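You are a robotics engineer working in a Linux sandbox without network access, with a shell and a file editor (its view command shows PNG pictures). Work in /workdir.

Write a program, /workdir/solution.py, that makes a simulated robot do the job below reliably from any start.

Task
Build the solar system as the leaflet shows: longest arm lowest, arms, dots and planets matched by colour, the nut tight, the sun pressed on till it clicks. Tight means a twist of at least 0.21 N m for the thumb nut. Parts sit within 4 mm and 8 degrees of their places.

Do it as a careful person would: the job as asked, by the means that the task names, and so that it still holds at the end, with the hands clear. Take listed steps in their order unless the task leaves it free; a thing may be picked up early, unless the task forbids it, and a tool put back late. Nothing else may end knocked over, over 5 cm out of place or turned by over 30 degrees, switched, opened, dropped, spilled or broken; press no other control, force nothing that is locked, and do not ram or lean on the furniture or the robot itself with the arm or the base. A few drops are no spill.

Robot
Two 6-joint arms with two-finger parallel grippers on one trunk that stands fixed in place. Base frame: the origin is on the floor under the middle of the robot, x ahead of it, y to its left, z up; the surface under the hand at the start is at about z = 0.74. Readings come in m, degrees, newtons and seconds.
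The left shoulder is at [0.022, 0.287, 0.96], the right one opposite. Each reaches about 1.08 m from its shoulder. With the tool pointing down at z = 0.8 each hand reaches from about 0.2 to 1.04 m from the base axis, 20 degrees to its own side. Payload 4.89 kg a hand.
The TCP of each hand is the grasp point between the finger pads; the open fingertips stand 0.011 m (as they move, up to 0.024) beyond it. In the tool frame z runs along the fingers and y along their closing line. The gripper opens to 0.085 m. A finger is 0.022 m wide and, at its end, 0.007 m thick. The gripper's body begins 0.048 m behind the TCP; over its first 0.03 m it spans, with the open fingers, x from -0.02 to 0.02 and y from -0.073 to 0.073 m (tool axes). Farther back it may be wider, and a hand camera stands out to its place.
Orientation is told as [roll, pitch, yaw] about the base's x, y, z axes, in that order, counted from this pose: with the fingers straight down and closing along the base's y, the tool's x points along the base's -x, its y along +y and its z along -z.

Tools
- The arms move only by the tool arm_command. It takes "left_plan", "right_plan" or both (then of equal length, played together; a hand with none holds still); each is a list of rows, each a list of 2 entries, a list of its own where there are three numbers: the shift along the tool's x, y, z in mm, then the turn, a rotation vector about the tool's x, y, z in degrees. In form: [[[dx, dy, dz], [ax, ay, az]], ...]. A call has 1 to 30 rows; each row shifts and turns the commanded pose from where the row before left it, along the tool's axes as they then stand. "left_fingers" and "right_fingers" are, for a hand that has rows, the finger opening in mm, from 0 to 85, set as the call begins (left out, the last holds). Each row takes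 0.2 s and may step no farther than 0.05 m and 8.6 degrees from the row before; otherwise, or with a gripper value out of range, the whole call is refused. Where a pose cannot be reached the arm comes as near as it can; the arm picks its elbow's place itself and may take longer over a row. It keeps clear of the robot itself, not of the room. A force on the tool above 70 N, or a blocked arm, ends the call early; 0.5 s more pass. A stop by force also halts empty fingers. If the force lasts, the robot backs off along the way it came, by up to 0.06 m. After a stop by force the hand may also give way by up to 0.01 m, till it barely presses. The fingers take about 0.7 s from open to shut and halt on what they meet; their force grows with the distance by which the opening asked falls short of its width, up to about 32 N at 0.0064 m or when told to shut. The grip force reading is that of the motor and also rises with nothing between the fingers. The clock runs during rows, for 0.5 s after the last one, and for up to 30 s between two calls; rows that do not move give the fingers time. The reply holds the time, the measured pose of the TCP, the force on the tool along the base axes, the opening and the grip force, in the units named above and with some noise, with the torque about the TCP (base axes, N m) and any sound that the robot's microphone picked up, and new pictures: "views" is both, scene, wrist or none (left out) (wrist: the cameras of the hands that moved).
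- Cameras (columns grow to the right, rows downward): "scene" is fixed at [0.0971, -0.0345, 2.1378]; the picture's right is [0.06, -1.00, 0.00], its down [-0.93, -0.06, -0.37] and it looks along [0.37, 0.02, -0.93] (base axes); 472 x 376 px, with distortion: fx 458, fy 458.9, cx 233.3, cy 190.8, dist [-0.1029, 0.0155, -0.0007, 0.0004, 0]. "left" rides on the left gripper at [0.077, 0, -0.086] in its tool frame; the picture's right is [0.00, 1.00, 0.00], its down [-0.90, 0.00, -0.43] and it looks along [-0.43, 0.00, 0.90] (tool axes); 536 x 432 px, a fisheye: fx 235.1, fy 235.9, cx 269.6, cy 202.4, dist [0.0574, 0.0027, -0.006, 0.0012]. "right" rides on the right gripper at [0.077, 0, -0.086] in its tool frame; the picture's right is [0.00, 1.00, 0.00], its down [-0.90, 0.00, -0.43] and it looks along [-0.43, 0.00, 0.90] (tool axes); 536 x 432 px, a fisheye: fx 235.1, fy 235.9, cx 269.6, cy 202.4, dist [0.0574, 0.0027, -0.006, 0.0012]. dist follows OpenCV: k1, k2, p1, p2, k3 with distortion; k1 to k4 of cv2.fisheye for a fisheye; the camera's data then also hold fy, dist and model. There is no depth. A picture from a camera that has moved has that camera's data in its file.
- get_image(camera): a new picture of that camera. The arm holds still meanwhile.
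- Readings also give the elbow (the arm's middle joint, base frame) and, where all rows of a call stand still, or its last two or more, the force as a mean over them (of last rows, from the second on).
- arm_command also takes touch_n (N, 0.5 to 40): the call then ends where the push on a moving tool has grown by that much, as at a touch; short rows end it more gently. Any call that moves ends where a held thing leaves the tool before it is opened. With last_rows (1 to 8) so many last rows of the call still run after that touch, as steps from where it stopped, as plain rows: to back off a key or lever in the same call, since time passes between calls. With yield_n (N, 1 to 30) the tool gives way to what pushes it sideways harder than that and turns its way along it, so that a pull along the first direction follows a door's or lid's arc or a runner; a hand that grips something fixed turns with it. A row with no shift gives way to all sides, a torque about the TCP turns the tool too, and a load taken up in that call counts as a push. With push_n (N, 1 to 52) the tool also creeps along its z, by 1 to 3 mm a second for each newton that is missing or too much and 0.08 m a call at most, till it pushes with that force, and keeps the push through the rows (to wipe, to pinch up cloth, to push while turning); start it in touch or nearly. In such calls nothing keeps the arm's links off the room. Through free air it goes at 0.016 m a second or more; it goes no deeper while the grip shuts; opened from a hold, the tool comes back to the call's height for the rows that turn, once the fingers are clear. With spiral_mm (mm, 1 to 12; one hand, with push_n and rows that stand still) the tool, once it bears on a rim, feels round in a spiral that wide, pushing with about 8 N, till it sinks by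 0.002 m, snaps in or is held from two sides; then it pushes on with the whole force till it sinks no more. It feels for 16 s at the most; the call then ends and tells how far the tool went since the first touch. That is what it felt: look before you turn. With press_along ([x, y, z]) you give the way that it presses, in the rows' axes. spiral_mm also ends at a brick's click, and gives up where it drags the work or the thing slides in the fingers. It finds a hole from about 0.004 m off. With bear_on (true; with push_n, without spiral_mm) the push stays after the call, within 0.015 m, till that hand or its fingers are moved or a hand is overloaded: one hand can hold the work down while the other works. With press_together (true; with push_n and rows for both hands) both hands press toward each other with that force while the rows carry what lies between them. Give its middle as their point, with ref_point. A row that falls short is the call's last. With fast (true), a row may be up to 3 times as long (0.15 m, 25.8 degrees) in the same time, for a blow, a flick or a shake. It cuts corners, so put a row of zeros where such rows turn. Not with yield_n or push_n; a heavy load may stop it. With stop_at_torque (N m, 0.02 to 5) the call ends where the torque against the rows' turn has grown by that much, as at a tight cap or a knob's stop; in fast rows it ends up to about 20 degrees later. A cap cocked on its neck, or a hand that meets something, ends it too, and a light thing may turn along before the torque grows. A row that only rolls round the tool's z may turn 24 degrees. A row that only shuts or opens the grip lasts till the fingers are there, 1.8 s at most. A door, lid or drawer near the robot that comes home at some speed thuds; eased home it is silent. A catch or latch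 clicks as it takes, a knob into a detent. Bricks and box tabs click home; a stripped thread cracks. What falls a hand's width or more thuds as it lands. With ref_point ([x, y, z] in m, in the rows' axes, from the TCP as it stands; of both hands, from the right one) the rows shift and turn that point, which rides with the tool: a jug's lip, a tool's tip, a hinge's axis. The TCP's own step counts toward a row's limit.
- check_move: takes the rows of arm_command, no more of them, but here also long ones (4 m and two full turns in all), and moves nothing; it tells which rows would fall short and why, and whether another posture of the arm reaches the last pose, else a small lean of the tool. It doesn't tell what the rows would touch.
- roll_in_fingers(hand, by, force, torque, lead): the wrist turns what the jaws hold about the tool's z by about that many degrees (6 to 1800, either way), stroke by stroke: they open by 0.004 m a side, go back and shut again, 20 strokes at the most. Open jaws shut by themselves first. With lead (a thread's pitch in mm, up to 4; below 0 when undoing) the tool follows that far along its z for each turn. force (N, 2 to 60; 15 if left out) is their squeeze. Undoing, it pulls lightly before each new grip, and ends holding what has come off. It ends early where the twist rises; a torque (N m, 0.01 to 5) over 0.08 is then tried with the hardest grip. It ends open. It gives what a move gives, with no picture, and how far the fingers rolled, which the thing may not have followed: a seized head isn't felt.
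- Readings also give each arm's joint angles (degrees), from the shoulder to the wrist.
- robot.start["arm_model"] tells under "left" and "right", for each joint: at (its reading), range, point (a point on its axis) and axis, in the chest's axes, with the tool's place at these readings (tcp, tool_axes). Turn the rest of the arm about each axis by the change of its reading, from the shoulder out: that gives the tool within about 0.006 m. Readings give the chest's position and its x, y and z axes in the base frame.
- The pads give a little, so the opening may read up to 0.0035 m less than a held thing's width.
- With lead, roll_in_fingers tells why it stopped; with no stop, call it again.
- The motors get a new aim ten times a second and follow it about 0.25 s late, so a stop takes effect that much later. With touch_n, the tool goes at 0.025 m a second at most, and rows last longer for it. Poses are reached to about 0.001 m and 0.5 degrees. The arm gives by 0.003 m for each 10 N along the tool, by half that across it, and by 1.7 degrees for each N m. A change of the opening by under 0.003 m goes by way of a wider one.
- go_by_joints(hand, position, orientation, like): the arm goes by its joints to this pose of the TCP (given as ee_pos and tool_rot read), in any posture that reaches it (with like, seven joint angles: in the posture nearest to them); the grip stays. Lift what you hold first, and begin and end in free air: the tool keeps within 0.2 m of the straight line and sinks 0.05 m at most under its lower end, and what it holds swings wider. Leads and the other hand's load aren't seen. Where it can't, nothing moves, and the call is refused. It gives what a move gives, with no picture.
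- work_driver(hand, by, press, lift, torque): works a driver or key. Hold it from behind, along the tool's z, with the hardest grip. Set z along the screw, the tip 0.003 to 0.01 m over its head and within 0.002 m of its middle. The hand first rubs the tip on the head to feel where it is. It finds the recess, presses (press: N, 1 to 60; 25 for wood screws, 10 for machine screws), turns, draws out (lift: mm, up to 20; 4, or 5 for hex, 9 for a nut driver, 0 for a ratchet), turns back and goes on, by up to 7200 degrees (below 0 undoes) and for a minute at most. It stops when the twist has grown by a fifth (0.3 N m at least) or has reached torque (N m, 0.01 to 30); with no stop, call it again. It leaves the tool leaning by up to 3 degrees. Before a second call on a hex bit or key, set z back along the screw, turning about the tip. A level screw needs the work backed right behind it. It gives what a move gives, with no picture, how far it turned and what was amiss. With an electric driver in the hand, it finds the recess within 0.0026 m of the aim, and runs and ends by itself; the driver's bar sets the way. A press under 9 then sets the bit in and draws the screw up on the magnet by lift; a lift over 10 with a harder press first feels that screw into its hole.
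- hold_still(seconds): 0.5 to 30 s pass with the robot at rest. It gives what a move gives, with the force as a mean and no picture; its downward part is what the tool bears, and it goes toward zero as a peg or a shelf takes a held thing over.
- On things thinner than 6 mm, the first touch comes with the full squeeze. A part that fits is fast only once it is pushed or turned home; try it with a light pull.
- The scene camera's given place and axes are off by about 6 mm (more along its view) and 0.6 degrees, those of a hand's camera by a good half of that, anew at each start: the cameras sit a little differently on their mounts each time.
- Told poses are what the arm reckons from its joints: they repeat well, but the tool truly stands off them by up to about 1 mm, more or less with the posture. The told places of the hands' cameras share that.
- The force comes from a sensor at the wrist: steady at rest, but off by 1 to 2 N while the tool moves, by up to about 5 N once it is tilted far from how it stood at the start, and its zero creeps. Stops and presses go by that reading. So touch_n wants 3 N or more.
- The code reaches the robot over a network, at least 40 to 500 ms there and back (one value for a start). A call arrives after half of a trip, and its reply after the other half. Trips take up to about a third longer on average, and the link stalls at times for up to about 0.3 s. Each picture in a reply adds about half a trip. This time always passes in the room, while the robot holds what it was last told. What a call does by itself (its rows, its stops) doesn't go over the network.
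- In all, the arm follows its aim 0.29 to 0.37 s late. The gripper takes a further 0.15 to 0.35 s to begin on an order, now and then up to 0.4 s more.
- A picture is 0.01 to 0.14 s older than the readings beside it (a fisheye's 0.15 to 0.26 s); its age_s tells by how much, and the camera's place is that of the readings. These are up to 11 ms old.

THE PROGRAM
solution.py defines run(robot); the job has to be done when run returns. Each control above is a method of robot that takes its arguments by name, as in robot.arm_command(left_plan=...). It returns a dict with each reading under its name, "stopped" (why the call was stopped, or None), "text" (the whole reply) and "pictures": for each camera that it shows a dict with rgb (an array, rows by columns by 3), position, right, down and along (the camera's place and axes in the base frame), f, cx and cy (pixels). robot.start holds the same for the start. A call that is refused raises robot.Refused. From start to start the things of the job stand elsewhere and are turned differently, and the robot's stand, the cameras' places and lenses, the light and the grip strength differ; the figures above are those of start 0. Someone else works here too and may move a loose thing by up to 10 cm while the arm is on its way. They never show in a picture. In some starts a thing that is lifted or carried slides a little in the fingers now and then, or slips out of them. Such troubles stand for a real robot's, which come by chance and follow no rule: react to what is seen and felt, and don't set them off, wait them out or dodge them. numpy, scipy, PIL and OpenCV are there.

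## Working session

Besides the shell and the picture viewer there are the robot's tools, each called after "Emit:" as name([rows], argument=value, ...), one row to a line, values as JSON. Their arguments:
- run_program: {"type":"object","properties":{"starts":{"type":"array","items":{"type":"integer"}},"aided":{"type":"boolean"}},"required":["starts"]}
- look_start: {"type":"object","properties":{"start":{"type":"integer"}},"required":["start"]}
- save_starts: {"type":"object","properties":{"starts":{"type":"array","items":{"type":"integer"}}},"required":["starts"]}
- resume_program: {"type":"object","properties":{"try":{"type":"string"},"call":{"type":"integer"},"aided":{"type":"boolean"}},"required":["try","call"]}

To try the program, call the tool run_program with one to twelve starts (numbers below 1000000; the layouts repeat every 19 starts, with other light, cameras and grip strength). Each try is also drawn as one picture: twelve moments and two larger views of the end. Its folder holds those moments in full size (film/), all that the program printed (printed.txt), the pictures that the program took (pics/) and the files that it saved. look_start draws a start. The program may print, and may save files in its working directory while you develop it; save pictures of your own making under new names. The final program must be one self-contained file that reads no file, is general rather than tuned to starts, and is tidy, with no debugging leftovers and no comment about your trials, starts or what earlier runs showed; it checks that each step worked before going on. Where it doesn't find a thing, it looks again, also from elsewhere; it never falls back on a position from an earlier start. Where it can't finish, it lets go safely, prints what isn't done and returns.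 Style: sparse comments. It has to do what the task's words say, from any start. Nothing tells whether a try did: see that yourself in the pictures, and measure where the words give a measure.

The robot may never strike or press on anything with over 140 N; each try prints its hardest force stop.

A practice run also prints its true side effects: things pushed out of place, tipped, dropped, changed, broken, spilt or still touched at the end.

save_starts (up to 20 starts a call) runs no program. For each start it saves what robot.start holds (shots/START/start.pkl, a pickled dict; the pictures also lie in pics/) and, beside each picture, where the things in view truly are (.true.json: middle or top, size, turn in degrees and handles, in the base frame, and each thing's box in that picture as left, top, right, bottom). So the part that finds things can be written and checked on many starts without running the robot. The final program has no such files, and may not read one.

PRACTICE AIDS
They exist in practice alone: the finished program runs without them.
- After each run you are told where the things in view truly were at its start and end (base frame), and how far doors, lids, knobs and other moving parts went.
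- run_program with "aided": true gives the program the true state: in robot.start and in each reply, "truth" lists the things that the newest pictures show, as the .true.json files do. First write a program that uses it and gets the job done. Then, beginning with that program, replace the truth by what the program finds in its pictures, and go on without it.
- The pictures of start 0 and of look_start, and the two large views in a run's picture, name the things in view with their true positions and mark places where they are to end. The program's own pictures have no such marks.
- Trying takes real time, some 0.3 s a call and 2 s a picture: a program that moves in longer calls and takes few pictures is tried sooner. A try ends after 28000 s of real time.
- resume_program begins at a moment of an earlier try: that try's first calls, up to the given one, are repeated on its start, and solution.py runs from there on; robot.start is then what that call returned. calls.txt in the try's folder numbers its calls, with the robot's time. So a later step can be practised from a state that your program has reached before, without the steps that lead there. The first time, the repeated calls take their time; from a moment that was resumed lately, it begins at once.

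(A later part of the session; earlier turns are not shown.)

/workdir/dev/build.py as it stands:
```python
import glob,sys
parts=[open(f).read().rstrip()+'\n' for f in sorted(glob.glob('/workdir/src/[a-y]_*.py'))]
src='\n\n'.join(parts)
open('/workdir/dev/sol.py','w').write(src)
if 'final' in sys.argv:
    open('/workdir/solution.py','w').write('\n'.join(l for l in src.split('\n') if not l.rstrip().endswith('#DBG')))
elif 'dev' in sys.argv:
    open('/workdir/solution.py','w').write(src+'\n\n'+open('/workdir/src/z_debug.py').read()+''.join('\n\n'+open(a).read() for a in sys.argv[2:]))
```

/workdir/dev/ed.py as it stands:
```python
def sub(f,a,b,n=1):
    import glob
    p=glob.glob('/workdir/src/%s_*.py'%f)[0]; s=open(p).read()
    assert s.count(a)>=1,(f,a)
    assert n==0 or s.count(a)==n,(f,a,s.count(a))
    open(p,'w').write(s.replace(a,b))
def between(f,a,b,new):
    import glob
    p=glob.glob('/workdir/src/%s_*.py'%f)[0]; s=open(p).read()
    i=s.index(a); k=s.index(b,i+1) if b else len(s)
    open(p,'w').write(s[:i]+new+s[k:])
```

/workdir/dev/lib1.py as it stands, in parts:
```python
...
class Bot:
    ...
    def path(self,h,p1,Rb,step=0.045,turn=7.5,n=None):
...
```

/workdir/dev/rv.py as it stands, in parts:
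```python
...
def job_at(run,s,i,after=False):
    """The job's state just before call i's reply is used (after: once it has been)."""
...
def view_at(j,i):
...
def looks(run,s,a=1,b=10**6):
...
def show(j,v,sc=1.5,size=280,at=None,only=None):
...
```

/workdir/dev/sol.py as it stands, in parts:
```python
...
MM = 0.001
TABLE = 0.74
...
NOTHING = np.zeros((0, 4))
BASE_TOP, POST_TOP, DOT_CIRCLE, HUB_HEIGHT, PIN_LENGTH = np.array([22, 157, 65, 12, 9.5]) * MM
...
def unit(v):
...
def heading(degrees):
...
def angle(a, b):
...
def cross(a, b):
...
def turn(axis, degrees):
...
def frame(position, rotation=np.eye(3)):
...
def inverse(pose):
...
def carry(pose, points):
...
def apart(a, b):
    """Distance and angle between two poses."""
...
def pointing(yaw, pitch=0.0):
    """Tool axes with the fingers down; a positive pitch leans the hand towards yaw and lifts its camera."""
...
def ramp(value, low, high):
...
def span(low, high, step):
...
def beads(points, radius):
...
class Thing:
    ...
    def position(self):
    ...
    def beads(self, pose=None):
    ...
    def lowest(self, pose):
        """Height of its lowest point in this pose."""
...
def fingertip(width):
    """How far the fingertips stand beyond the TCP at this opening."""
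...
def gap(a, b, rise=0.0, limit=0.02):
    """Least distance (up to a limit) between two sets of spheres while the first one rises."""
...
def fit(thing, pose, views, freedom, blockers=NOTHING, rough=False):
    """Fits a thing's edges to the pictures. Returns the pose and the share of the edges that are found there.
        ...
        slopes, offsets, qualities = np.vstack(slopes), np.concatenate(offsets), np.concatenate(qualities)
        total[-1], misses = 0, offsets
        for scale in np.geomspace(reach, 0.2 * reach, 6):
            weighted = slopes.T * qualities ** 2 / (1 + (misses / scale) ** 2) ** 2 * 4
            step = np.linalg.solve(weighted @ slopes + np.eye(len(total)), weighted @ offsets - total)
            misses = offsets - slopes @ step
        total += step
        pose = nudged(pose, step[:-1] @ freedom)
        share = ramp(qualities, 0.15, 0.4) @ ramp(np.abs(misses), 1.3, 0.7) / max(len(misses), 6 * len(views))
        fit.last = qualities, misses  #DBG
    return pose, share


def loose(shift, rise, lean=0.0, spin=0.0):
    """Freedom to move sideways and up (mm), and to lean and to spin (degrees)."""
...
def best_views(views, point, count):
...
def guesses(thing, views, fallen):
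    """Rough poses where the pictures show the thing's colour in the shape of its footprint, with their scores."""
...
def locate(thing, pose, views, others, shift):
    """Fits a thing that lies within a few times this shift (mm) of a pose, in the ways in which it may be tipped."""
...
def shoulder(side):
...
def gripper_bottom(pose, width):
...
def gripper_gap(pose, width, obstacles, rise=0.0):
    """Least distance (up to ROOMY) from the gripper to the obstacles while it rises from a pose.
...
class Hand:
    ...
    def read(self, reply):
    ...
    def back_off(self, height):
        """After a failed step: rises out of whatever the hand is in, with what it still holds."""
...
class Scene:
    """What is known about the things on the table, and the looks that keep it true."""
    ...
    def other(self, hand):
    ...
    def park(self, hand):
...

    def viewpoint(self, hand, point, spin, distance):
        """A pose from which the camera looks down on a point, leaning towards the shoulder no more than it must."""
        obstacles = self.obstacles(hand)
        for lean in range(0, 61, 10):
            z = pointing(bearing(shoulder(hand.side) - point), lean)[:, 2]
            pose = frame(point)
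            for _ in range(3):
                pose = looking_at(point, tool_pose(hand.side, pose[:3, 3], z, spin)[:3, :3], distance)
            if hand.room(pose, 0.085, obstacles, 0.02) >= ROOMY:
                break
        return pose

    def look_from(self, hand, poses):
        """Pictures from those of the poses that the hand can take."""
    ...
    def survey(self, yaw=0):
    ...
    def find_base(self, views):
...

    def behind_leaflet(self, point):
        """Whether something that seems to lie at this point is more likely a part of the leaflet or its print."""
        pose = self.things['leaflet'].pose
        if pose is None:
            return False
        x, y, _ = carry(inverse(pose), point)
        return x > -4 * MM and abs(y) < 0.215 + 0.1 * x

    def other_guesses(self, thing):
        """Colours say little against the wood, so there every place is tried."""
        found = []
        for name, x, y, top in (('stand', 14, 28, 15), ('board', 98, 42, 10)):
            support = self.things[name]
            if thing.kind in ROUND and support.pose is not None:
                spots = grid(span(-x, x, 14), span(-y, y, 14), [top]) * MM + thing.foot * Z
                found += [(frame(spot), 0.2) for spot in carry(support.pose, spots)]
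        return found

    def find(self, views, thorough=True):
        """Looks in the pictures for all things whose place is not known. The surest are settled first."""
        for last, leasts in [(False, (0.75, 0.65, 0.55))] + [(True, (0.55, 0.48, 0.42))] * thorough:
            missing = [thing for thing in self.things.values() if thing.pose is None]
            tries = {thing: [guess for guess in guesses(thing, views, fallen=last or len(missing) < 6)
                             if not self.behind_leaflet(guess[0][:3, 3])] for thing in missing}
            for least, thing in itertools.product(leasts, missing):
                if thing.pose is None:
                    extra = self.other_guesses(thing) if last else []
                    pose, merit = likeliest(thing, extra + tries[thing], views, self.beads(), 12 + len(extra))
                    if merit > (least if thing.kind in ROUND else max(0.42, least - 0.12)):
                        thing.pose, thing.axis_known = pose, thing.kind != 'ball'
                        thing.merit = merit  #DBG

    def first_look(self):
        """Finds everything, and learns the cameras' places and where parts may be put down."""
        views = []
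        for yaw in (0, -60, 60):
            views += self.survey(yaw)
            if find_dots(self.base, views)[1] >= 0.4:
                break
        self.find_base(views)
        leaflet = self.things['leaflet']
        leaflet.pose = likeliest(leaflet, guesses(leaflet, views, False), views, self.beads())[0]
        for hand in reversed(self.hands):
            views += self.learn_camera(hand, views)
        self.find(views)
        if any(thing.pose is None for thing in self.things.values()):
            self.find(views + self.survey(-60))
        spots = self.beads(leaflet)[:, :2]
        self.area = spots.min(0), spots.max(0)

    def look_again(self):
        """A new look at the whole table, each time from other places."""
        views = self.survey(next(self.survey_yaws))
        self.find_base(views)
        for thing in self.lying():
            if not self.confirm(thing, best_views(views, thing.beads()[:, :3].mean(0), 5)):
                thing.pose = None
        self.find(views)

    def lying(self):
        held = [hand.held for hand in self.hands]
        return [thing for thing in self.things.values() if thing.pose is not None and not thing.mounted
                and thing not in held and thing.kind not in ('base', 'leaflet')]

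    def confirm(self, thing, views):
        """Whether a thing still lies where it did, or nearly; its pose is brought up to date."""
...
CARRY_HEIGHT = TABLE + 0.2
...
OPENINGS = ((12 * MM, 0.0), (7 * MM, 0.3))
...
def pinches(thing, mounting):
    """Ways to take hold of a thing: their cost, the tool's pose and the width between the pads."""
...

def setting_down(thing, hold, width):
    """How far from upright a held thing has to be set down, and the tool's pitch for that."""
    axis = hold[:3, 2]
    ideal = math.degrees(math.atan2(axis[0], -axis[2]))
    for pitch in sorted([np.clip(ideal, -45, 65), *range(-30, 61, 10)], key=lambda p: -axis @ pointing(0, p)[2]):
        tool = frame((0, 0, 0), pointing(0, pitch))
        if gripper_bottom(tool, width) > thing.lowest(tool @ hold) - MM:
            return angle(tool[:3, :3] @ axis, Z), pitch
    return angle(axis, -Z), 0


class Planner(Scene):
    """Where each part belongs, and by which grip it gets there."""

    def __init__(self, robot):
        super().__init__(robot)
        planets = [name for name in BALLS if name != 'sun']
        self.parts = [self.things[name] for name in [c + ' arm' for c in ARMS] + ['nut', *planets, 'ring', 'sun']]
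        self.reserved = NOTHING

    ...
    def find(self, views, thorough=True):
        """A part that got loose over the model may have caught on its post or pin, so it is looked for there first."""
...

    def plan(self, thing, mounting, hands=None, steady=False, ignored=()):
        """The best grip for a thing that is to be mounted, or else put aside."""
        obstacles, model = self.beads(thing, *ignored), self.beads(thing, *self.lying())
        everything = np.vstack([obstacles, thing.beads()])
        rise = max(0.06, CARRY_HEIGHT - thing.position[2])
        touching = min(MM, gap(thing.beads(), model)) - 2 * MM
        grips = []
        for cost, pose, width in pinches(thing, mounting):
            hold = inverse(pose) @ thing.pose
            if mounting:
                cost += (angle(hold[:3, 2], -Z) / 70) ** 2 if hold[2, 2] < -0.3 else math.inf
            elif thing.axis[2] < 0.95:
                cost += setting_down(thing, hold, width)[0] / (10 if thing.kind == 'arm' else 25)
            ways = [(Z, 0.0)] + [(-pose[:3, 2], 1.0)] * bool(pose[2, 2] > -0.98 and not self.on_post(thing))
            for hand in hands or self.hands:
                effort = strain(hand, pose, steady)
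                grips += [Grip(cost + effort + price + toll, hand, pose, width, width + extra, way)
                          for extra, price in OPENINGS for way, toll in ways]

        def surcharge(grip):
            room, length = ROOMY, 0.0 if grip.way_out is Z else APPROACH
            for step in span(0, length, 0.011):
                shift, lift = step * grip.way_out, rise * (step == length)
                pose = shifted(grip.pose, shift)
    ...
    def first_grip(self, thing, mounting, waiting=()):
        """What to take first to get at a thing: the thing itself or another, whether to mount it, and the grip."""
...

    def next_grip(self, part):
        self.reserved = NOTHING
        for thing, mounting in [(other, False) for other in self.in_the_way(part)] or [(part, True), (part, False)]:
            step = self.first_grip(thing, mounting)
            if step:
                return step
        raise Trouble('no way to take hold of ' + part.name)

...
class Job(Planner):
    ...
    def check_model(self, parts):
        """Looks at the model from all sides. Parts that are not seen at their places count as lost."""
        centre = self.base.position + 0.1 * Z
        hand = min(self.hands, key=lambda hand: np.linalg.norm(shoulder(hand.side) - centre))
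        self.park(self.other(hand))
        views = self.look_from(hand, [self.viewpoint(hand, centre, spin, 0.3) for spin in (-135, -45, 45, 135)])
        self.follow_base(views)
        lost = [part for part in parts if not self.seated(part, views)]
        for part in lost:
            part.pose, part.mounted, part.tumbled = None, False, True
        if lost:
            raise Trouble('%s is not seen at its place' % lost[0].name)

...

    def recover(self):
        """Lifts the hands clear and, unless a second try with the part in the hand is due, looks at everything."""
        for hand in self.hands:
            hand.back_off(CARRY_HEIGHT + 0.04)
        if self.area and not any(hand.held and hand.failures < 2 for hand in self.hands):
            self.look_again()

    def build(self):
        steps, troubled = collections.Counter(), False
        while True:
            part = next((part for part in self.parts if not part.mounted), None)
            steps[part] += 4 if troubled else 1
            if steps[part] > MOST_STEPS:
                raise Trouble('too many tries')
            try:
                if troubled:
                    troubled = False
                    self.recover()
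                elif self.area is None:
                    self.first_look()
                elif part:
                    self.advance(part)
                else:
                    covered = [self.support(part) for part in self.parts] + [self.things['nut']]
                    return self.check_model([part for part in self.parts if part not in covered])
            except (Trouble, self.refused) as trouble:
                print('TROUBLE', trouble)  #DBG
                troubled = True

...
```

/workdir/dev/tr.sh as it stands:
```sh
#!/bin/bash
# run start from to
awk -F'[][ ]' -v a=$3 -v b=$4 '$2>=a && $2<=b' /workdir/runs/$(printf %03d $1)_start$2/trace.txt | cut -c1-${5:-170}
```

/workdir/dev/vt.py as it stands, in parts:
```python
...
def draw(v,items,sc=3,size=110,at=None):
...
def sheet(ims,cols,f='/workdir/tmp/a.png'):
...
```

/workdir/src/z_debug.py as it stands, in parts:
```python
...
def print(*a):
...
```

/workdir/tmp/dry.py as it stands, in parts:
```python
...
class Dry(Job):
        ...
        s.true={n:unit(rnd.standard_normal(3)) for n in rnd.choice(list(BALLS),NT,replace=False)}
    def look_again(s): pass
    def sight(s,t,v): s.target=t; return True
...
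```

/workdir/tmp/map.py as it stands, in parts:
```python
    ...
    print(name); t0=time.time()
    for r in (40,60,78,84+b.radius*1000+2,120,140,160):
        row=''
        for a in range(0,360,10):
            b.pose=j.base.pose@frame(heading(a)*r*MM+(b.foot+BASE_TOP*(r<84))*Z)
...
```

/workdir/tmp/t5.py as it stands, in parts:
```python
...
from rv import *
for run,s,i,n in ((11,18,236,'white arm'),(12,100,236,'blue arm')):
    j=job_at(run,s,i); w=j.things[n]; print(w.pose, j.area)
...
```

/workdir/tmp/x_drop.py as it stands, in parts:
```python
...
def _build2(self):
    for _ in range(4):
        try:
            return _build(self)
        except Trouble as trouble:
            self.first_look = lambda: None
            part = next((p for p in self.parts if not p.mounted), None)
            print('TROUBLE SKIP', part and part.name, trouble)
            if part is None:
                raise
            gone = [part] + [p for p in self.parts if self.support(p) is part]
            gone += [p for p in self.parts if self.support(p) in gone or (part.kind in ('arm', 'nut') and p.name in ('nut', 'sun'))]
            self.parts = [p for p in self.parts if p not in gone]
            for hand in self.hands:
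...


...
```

```bash
cd /workdir && python3 - <<'EOF'
import sys; sys.path.insert(0,'dev')
from ed import *
sub('b',"max(len(misses), 6 * len(views))","max(len(misses), 12 * len(views) ** 0.5)")
between('f',"def setting_down(","class Planner",'''def handles(thing):
    """All that the pads can close on, in a thing's frame: the point, the closing line and the width."""
    lines = [heading(yaw) for yaw in range(0, 180, 10)]
    if thing.kind == 'arm':
        reach, _, seat = thing.seat
        return ([(np.array([-3, 0, 6]) * MM, Z, HUB_HEIGHT)] * 4
                + [(x * X + 3 * MM * Z, *way) for x in span(0.03, reach - 0.02, 0.02) for way in ((Z, 6 * MM), (Y, 9 * MM))]
                + [(reach * X + z * Z, line, 9 * MM) for z in span(0.02, seat - 0.017, 0.03) for line in lines[::2]])
    if thing.bodies or thing.rims:
        return [(thing.waist, line, thing.girth) for line in lines]
    level = thing.pose[:3, :3].T
    return [(thing.waist, level @ unit(line + rise * Z), thing.girth) for line in lines for rise in span(-0.6, 0.6, 0.2)]


def odd_pinches(thing, obstacles, count=4000):
    """Pinches from all sides for a thing that lies awkwardly, as far as the gripper has room for them."""
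    random, ways = np.random.default_rng(0), handles(thing)
    for _ in range(count):
        point, line, width = ways[random.integers(len(ways))]
        y = thing.pose[:3, :3] @ line * random.choice((-1, 1))
        z = turn(y, random.uniform(-80, 80)) @ unit(y[2] * y - Z)
        aside, depth = random.uniform((-8 * MM, 3.5 * MM), (8 * MM, 10 * MM))
        pose = frame(carry(thing.pose, point), np.c_[cross(y, z), y, z]) @ frame((aside, 0, depth - fingertip(width)))
        opening = width + OPENINGS[-1][0]
        if z[2] < -0.15 and gripper_bottom(pose, opening) > TABLE + 0.5 * MM and gripper_gap(pose, opening, obstacles) > 3 * MM:
            yield 2 + (abs(aside) - depth) / 0.02, pose, width


def setting_down(thing, hold, width):
    """How far from upright a held thing has to be set down, and the tool's pitch for that."""
    on_its_side = thing.kind == 'arm' and abs(hold[1, 2]) > 0.7
    up = -np.sign(hold[2, 1]) * hold[:3, 1] if on_its_side else hold[:3, 2]
    ideal = math.degrees(math.atan2(up[0], -up[2]))
    for pitch in sorted([np.clip(ideal, -45, 75), *range(-30, 61, 10)], key=lambda p: -up @ pointing(0, p)[2]):
        tool = frame((0, 0, 0), pointing(0, pitch))
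        if gripper_bottom(tool, width) > thing.lowest(tool @ hold) - MM:
            return angle(tool[:3, :3] @ up, Z) + 40 * on_its_side, pitch
    return angle(up, -Z) + 40 * on_its_side, 0


''')
sub('f','''    def plan(self, thing, mounting, hands=None, steady=False, ignored=()):
        """The best grip for a thing that is to be mounted, or else put aside."""
        obstacles, model = self.beads(thing, *ignored), self.beads(thing, *self.lying())
        everything = np.vstack([obstacles, thing.beads()])
''','''    def plan(self, thing, mounting, hands=None, steady=False, ignored=()):
        """The best grip for a thing that is to be mounted, or else put aside."""
        obstacles = self.beads(thing, *ignored)
        choices = [pinches(thing, mounting), [] if mounting else odd_pinches(thing, self.beads(*ignored))]
        grips = (self.best_grip(thing, choice, mounting, hands or self.hands, steady, obstacles) for choice in choices)
        return next(filter(None, grips), None)

    def best_grip(self, thing, choice, mounting, hands, steady, obstacles):
        model, everything = self.beads(thing, *self.lying()), np.vstack([obstacles, thing.beads()])
''')
sub('f',"for cost, pose, width in pinches(thing, mounting):","for cost, pose, width in choice:")
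sub('f',"for hand in hands or self.hands:\n                effort","for hand in hands:\n                effort")
sub('f',"""            step = self.first_grip(thing, mounting)
""","""            self.reserved = beads(thing.beads()[::4, :3], 0.02)
            step = self.first_grip(thing, mounting)
""")
sub('f',"""    def next_grip(self, part):
        self.reserved = NOTHING
""","""    def next_grip(self, part):
""")
between('g',"    def recover(self):","    def build(self):",'''    def recover(self, part):
        """Lifts the hands clear and, unless a second try with the part in the hand is due, looks at everything."""
        for hand in self.hands:
            hand.back_off(CARRY_HEIGHT + 0.04)
        if self.area and not any(hand.held and hand.failures < 2 for hand in self.hands):
            self.look_again(part)

''')
sub('g',"self.recover()","self.recover(part)")
between('e',"    def look_again(self):","    def lying(self):",'''    def look_again(self, doubted):
        """A new look at the whole table, each time from other places. The doubted thing is looked for afresh."""
        views = self.survey(next(self.survey_yaws))
        self.find_base(views)
        for thing in self.lying():
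            if thing is doubted or not self.confirm(thing, best_views(views, thing.beads()[:, :3].mean(0), 5)):
                thing.pose, thing.tumbled = None, True
        self.find(views)

''')
EOF
python3 dev/build.py; cat > tmp/t2.py <<'EOF'
import sys,glob; sys.path.insert(0,'dev')
from rv import *
ims=[]
for run,s,a,b,n in [(13,112,207,231,'red arm'),(13,99,130,157,'orange arm'),(13,99,318,343,'blue arm'),(13,108,703,735,'saturn'),(13,113,343,372,'nut'),(13,112,874,902,'mercury'),(13,107,829,857,'mercury'),(13,107,345,373,'nut'),(12,100,209,236,'blue arm'),(12,100,636,664,'mars'),(12,103,743,770,'jupiter'),(13,110,194,203,'yellow arm')]:
    L=looks(run,s,a,b); j=job_at(run,s,b,True); V=[view_at(j,i) for i in L]
    for h in j.hands: h.held=None
    t=j.things[n]; t.pose=None; t.tumbled=True; t0=time.time(); Scene.find(j,V)
    print(s,n,len(V),'found',None if t.pose is None else (np.round(t.position,3).tolist(),t.axis,round(float(t.merit),2)),'%.0fs'%(time.time()-t0),end=' ')
    if t.pose is None: print(); continue
    at=t.beads()[:,:3].mean(0); big=t.kind=='arm'
    ims+=[show(j,v,1 if big else 2,200 if big else 100,at,[n]) for v in best_views(V,at,1)]
    t0=time.time()
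    try: th,m,g=j.next_grip(t); print('->',th.name,m,g.hand.side,'cost %.1f w %.0f'%(g.cost,g.width/MM),g.pose[:3,2],'%.0fs'%(time.time()-t0))
    except Trouble as e: print(e,'%.0fs'%(time.time()-t0))
sheet(ims,6)
EOF
python3 tmp/t2.py
```

```text
112 red arm 12 found ([0.654, 0.067, 0.778], array([-0.69,  0.73, -0.01]), 0.82) 6s -> red arm False left cost 1.3 w 9 [ 0.19 -0.2  -0.96] 0s
99 orange arm 13 found ([0.666, 0.241, 0.758], array([ 0.94,  0.27, -0.22]), 0.85) 7s -> orange arm False left cost 5.3 w 9 [-0.13 -0.31 -0.94] 0s
99 blue arm 12 found ([0.708, -0.285, 0.757], array([ 0.86, -0.51, -0.  ]), 0.8) 5s -> orange arm False left cost 5.5 w 9 [-0.14 -0.31 -0.94] 0s
108 saturn 14 found ([0.927, -0.236, 0.758], array([0.48, 0.32, 0.82]), 0.83) 1s -> saturn True right cost 4.1 w 45 [ 0.29  0.19 -0.94] 1s
113 nut 14 found ([0.537, -0.093, 0.773], array([ 0.03, -0.07,  1.  ]), 0.72) 5s -> nut False left cost 3.9 w 30 [ 0.44  0.32 -0.84] 8s
112 mercury 12 found ([1.146, 0.407, 0.755], array([0., 0., 1.]), 0.49) 18s no way to take hold of mercury 2s
107 mercury 12 found ([0.877, 0.099, 0.748], array([0., 0., 1.]), 0.68) 8s -> mercury False left cost 3.8 w 19 [ 0.05 -0.01 -1.  ] 3s
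107 nut 12 found ([0.517, -0.068, 0.755], array([-0.49,  0.87, -0.03]), 0.76) 4s -> nut True left cost 2.7 w 30 [ 0.13 -0.53 -0.84] 2s
100 blue arm 12 found ([0.696, -0.182, 0.756], array([0.58, 0.82, 0.01]), 0.85) 5s -> blue arm False right cost 6.4 w 12 [-0.04  0.04 -1.  ] 2s
100 mars 12 found ([0.645, 0.256, 0.773], array([0., 0., 1.]), 0.77) 6s no way to take hold of mars 15s
103 jupiter 13 found ([0.795, -0.146, 0.762], array([0., 0., 1.]), 0.91) 0s -> jupiter False right cost 3.5 w 44 [-0.24  0.37 -0.89] 9s
110 yellow arm 3 found ([0.536, 0.386, 0.74], array([0., 0., 1.]), 0.86) 6s -> yellow arm True left cost 1.6 w 30 [-0.67 -0.22 -0.71] 0s
```

View /workdir/tmp/a.png

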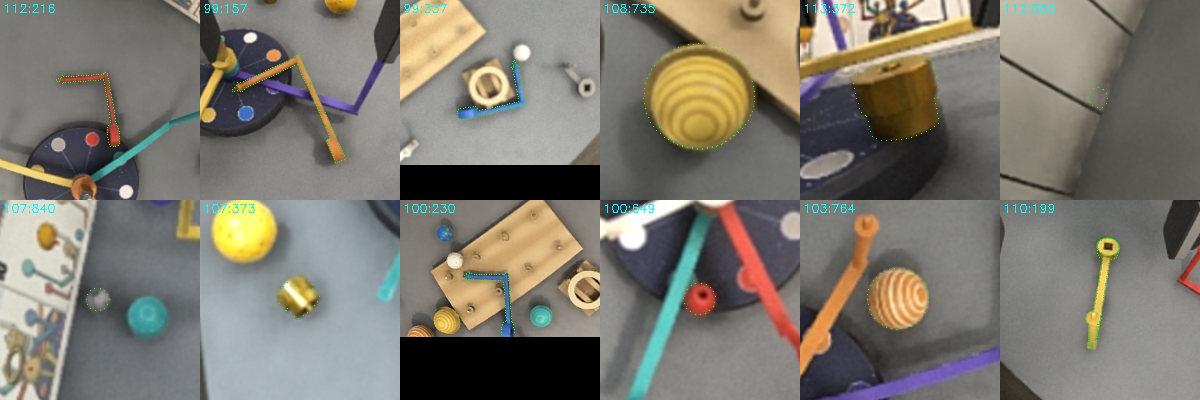

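```bash
cd /workdir && cat > tmp/t3.py <<'EOF'
import sys,glob; sys.path.insert(0,'dev')
from rv import *
run,s=13,112
j=job_at(run,s,873); t=j.things['mercury']; at=t.position.copy(); t.axis_known=False
ims=[]
for a,b in ((874,902),(905,933)):
    V=[view_at(j,i) for i in looks(run,s,a,b)]; t.pose=None
    G=guesses(t,V,True)
    for p,sc in G:
        if apart(p,frame(at))[0]<0.02:
            near=best_views(V,p[:3,3],5)
            q,sh=locate(t,p,near,j.beads(),3); print(p[:3,3]/MM,round(sc,2),q[:3,3]/MM,round(sh,2))
            for v in near:
                r,sh=fit(t,p,[v],loose(3,0.1),j.beads(),True); print('  ',v.i,v.side,round(np.linalg.norm(v.eye-at),2),r[:3,3]/MM,round(sh,2),np.mean(ramp(fit.last[0],.15,.4)).round(2),np.mean(ramp(abs(fit.last[1]),1.3,.7)).round(2))
            ims+=[draw(v,[(t,q)],6,30) for v in near]
sheet(ims,5)
EOF
python3 tmp/t3.py
```

```text
[ 537.5 -245.   747.5] 0.42 [ 538.84 -244.36  748.09] 0.51
   902 right 0.37 [ 540.59 -244.41  747.45] 0.63 0.93 0.63
   900 right 0.38 [ 538.39 -243.48  747.49] 0.56 0.6 0.62
   894 right 0.45 [ 536.65 -245.48  747.52] 0.55 0.67 0.56
   892 right 0.45 [ 542.24 -240.57  747.52] 0.5 0.75 0.56
   898 right 0.46 [ 544.72 -242.27  747.42] 0.62 0.79 0.62
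[ 537.5 -245.   747.5] 0.53 [ 538.48 -243.67  747.29] 0.55
   931 right 0.38 [ 538.72 -243.69  747.48] 0.49 0.67 0.51
   925 right 0.4 [ 539.51 -241.54  747.48] 0.59 0.73 0.59
   933 right 0.4 [ 542.38 -245.51  747.5 ] 0.49 0.69 0.49
   923 right 0.42 [ 537.43 -238.36  747.45] 0.44 0.54 0.45
   920 left 0.54 [ 539.   -238.76  747.49] 0.63 0.83 0.76
```

View /workdir/tmp/a.png

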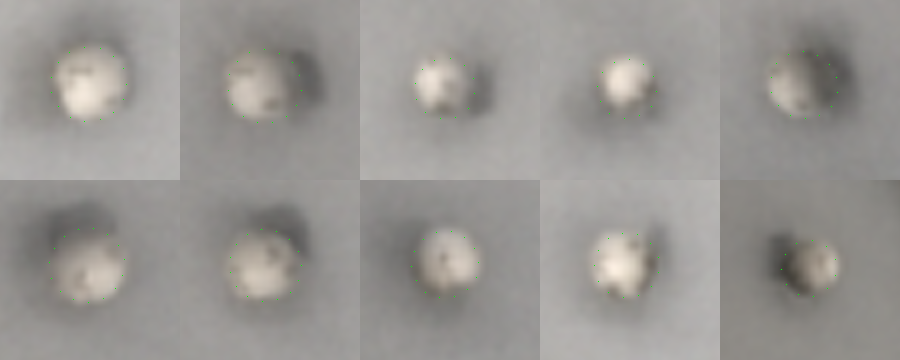

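```bash
cd /workdir && python3 - <<'EOF'
import sys; sys.path.insert(0,'dev')
from ed import *
sub('e',"""            tries = {thing: [guess for guess in guesses(thing, views, fallen=last or len(missing) < 6)
                             if not self.behind_leaflet(guess[0][:3, 3])] for thing in missing}
""","""            tries = {thing: self.guesses(thing, views, fallen=last or len(missing) < 6) for thing in missing}
""")
sub('e',"            missing = [thing for thing in self.things.values() if thing.pose is None]\n","            missing = self.missing()\n")
between('e',"    def behind_leaflet(","    def other_guesses(",'''    def missing(self):
        return [thing for thing in self.things.values() if thing.pose is None]

    def guesses(self, thing, views, fallen):
        """Where a thing may lie, except in or behind the leaflet, whose print looks like the parts."""
        found, leaflet = guesses(thing, views, fallen), self.things['leaflet']
        if leaflet.pose is None:
            return found
        spots = (carry(inverse(leaflet.pose), pose[:3, 3]) for pose, _ in found)
        return [guess for guess, (x, y, _) in zip(found, spots) if x < -4 * MM or abs(y) > 0.215 + 0.1 * x]

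''')
sub('e',"    def first_look(self):",'''    def seek(self, views):
        """Finds the missing things. What the pictures do not show clearly is looked for from close by."""
        self.find(views, thorough=False)
        for thing in self.missing()[:4]:
            others = self.beads()
            places = (thing.beads(pose) for pose, _ in self.guesses(thing, views, True))
            for place in itertools.islice((place for place in places if gap(place, others) > -7 * MM), 3):
                point = place[:, :3].mean(0)
                hand = self.nearest_hand(point)
                views = views + self.look_from(hand, [self.viewpoint(hand, point, 0, 0.24)])
        self.find(views)

    def first_look(self):''')
sub('e',"""        self.find(views)
        if any(thing.pose is None for thing in self.things.values()):
            self.find(views + self.survey(-60))
""","""        self.seek(views)
        if self.missing():
            self.seek(views + self.survey(-60))
""")
sub('e',"""                thing.pose, thing.tumbled = None, True
        self.find(views)
""","""                thing.pose, thing.tumbled = None, True
        self.seek(views)
""")
sub('e',"    def viewpoint(self,",'''    def nearest_hand(self, point):
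        """The hand that is to work at a point; the other one makes way."""
        hand = min(self.hands, key=lambda hand: np.linalg.norm(shoulder(hand.side) - point))
        self.park(self.other(hand))
        return hand

    def viewpoint(self,''')
sub('g',"""        hand = min(self.hands, key=lambda hand: np.linalg.norm(shoulder(hand.side) - centre))
        self.park(self.other(hand))
""","""        hand = self.nearest_hand(centre)
""")
s=open('tmp/x_drop.py').read()
s=s.replace("if part is None:\n                raise","if part is None or part.kind in ('arm', 'nut'):\n                raise")
open('tmp/x_drop.py','w').write(s)
EOF
python3 dev/build.py; bash dev/tr.sh 13 112 666 790 150 | grep -v ' hold'| head -24; python3 dev/rv.py 13 3 2 160 112:698:venus 112:737:venus 112:696:venus; python3 dev/calls.py 13 112 698 702 venus | cut -c1-260
```

```text
[694 1677] on model? venus 0.33 [ 3.42  3.65 -7.83]
[697 1712] hole from above None -0.0
[699 1718] hole from above None 0.08
[699 1718] pick venus left mount cost 1.0 tilt -0 share 0.96 
[701 1723] TROUBLE the fingers met something above venus
[732 1804] hole from above None 0.0
[734 1810] hole from above [0.24 0.67 0.7 ] 0.32
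[736 1815] hole from above None 0.0
[738 1820] hole from above None -0.01
[738 1820] pick venus left aside cost 3.0 tilt -20 share 0.93 
[740 1826] TROUBLE the fingers met something above venus
[771 1909] hole from above None 0.0
[773 1914] hole from above None -0.0
[773 1914] pick venus left aside cost 3.0 tilt -20 share 0.95 
[782 1937]  inspect 1.00 dark 0.38 [ 0.21  0.59 -0.7 ] [-0.89 -0.18 -0.43]
[787 1952] aside venus [0.6  0.3  0.76] cost 1.3 tilt 51
698 1717 l 17 {'left_fingers': 37.0} [0.6854, 0.1393, 0.8224] [-0.5, 0.8, 0.9] w 0.0375 0.2   ([0.685, 0.139, 0.752], 148.0, 134)
699 1718 l 1 {'views': 'wrist'} [0.6854, 0.1393, 0.8226] [-0.5, 0.8, 0.5] w 0.0375 0.0   ([0.685, 0.139, 0.752], 148.0, 134)
700 1719 l 3 {'left_fingers': 37.0} [0.6852, 0.1402, 0.8126] [-0.7, 0.3, 0.7] w 0.0375 0.1   ([0.685, 0.139, 0.752], 148.0, 134)
701 1723 l 16 {'touch_n': 5} [0.6857, 0.1394, 0.7728] [-0.7, 0.7, 1.6] w 0.0375 0.2 stopped in row 16 (left hand): the force  ([0.685, 0.139, 0.752], 148.0, 134)
702 1724 l 2 {'left_fingers': 42.5} [0.6856, 0.1394, 0.7728] [-0.5, 0.7, 0.4] w 0.0424 0.0   ([0.685, 0.139, 0.752], 148.0, 134)
```

View /workdir/tmp/a.png

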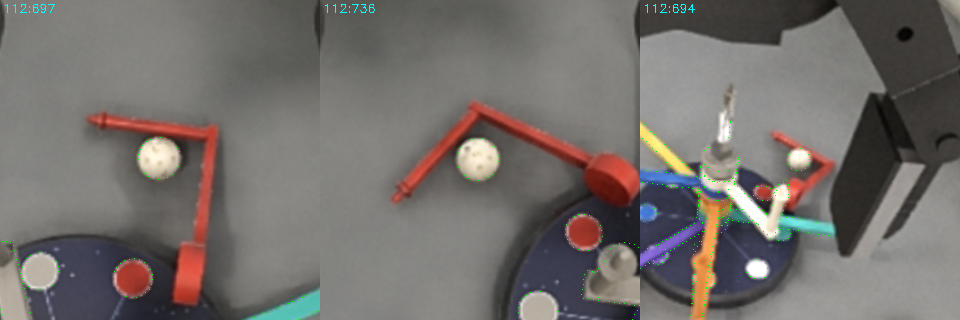

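```bash
cd /workdir
sed -i 's/def look_again(s): pass/def look_again(s,p): pass/' tmp/dry.py; python3 dev/build.py dev tmp/x_drop.py; python3 tmp/dry.py 1 2 | cut -c1-400; sed -i 's/range(0,360,10)/range(0,360,20)/; s/,140,160)/,140)/' tmp/map.py; (nohup python3 -u tmp/map.py mars > tmp/o1 2>&1 &) ; (nohup python3 -u tmp/map.py jupiter > tmp/o2 2>&1 &)
```

```text
2 sim 850 cpu 35 calls 402 pics 125 pick white R aside 0.5 -0 ; aside white [ 0.66 -0.33  0.77] 2.0 0; TROUBLE jupiter does not find its seat; (tilted 165); TROUBLE no clear way for the L hand; aside jupiter [ 0.58 -0.25  0.77] 1.6 88
```

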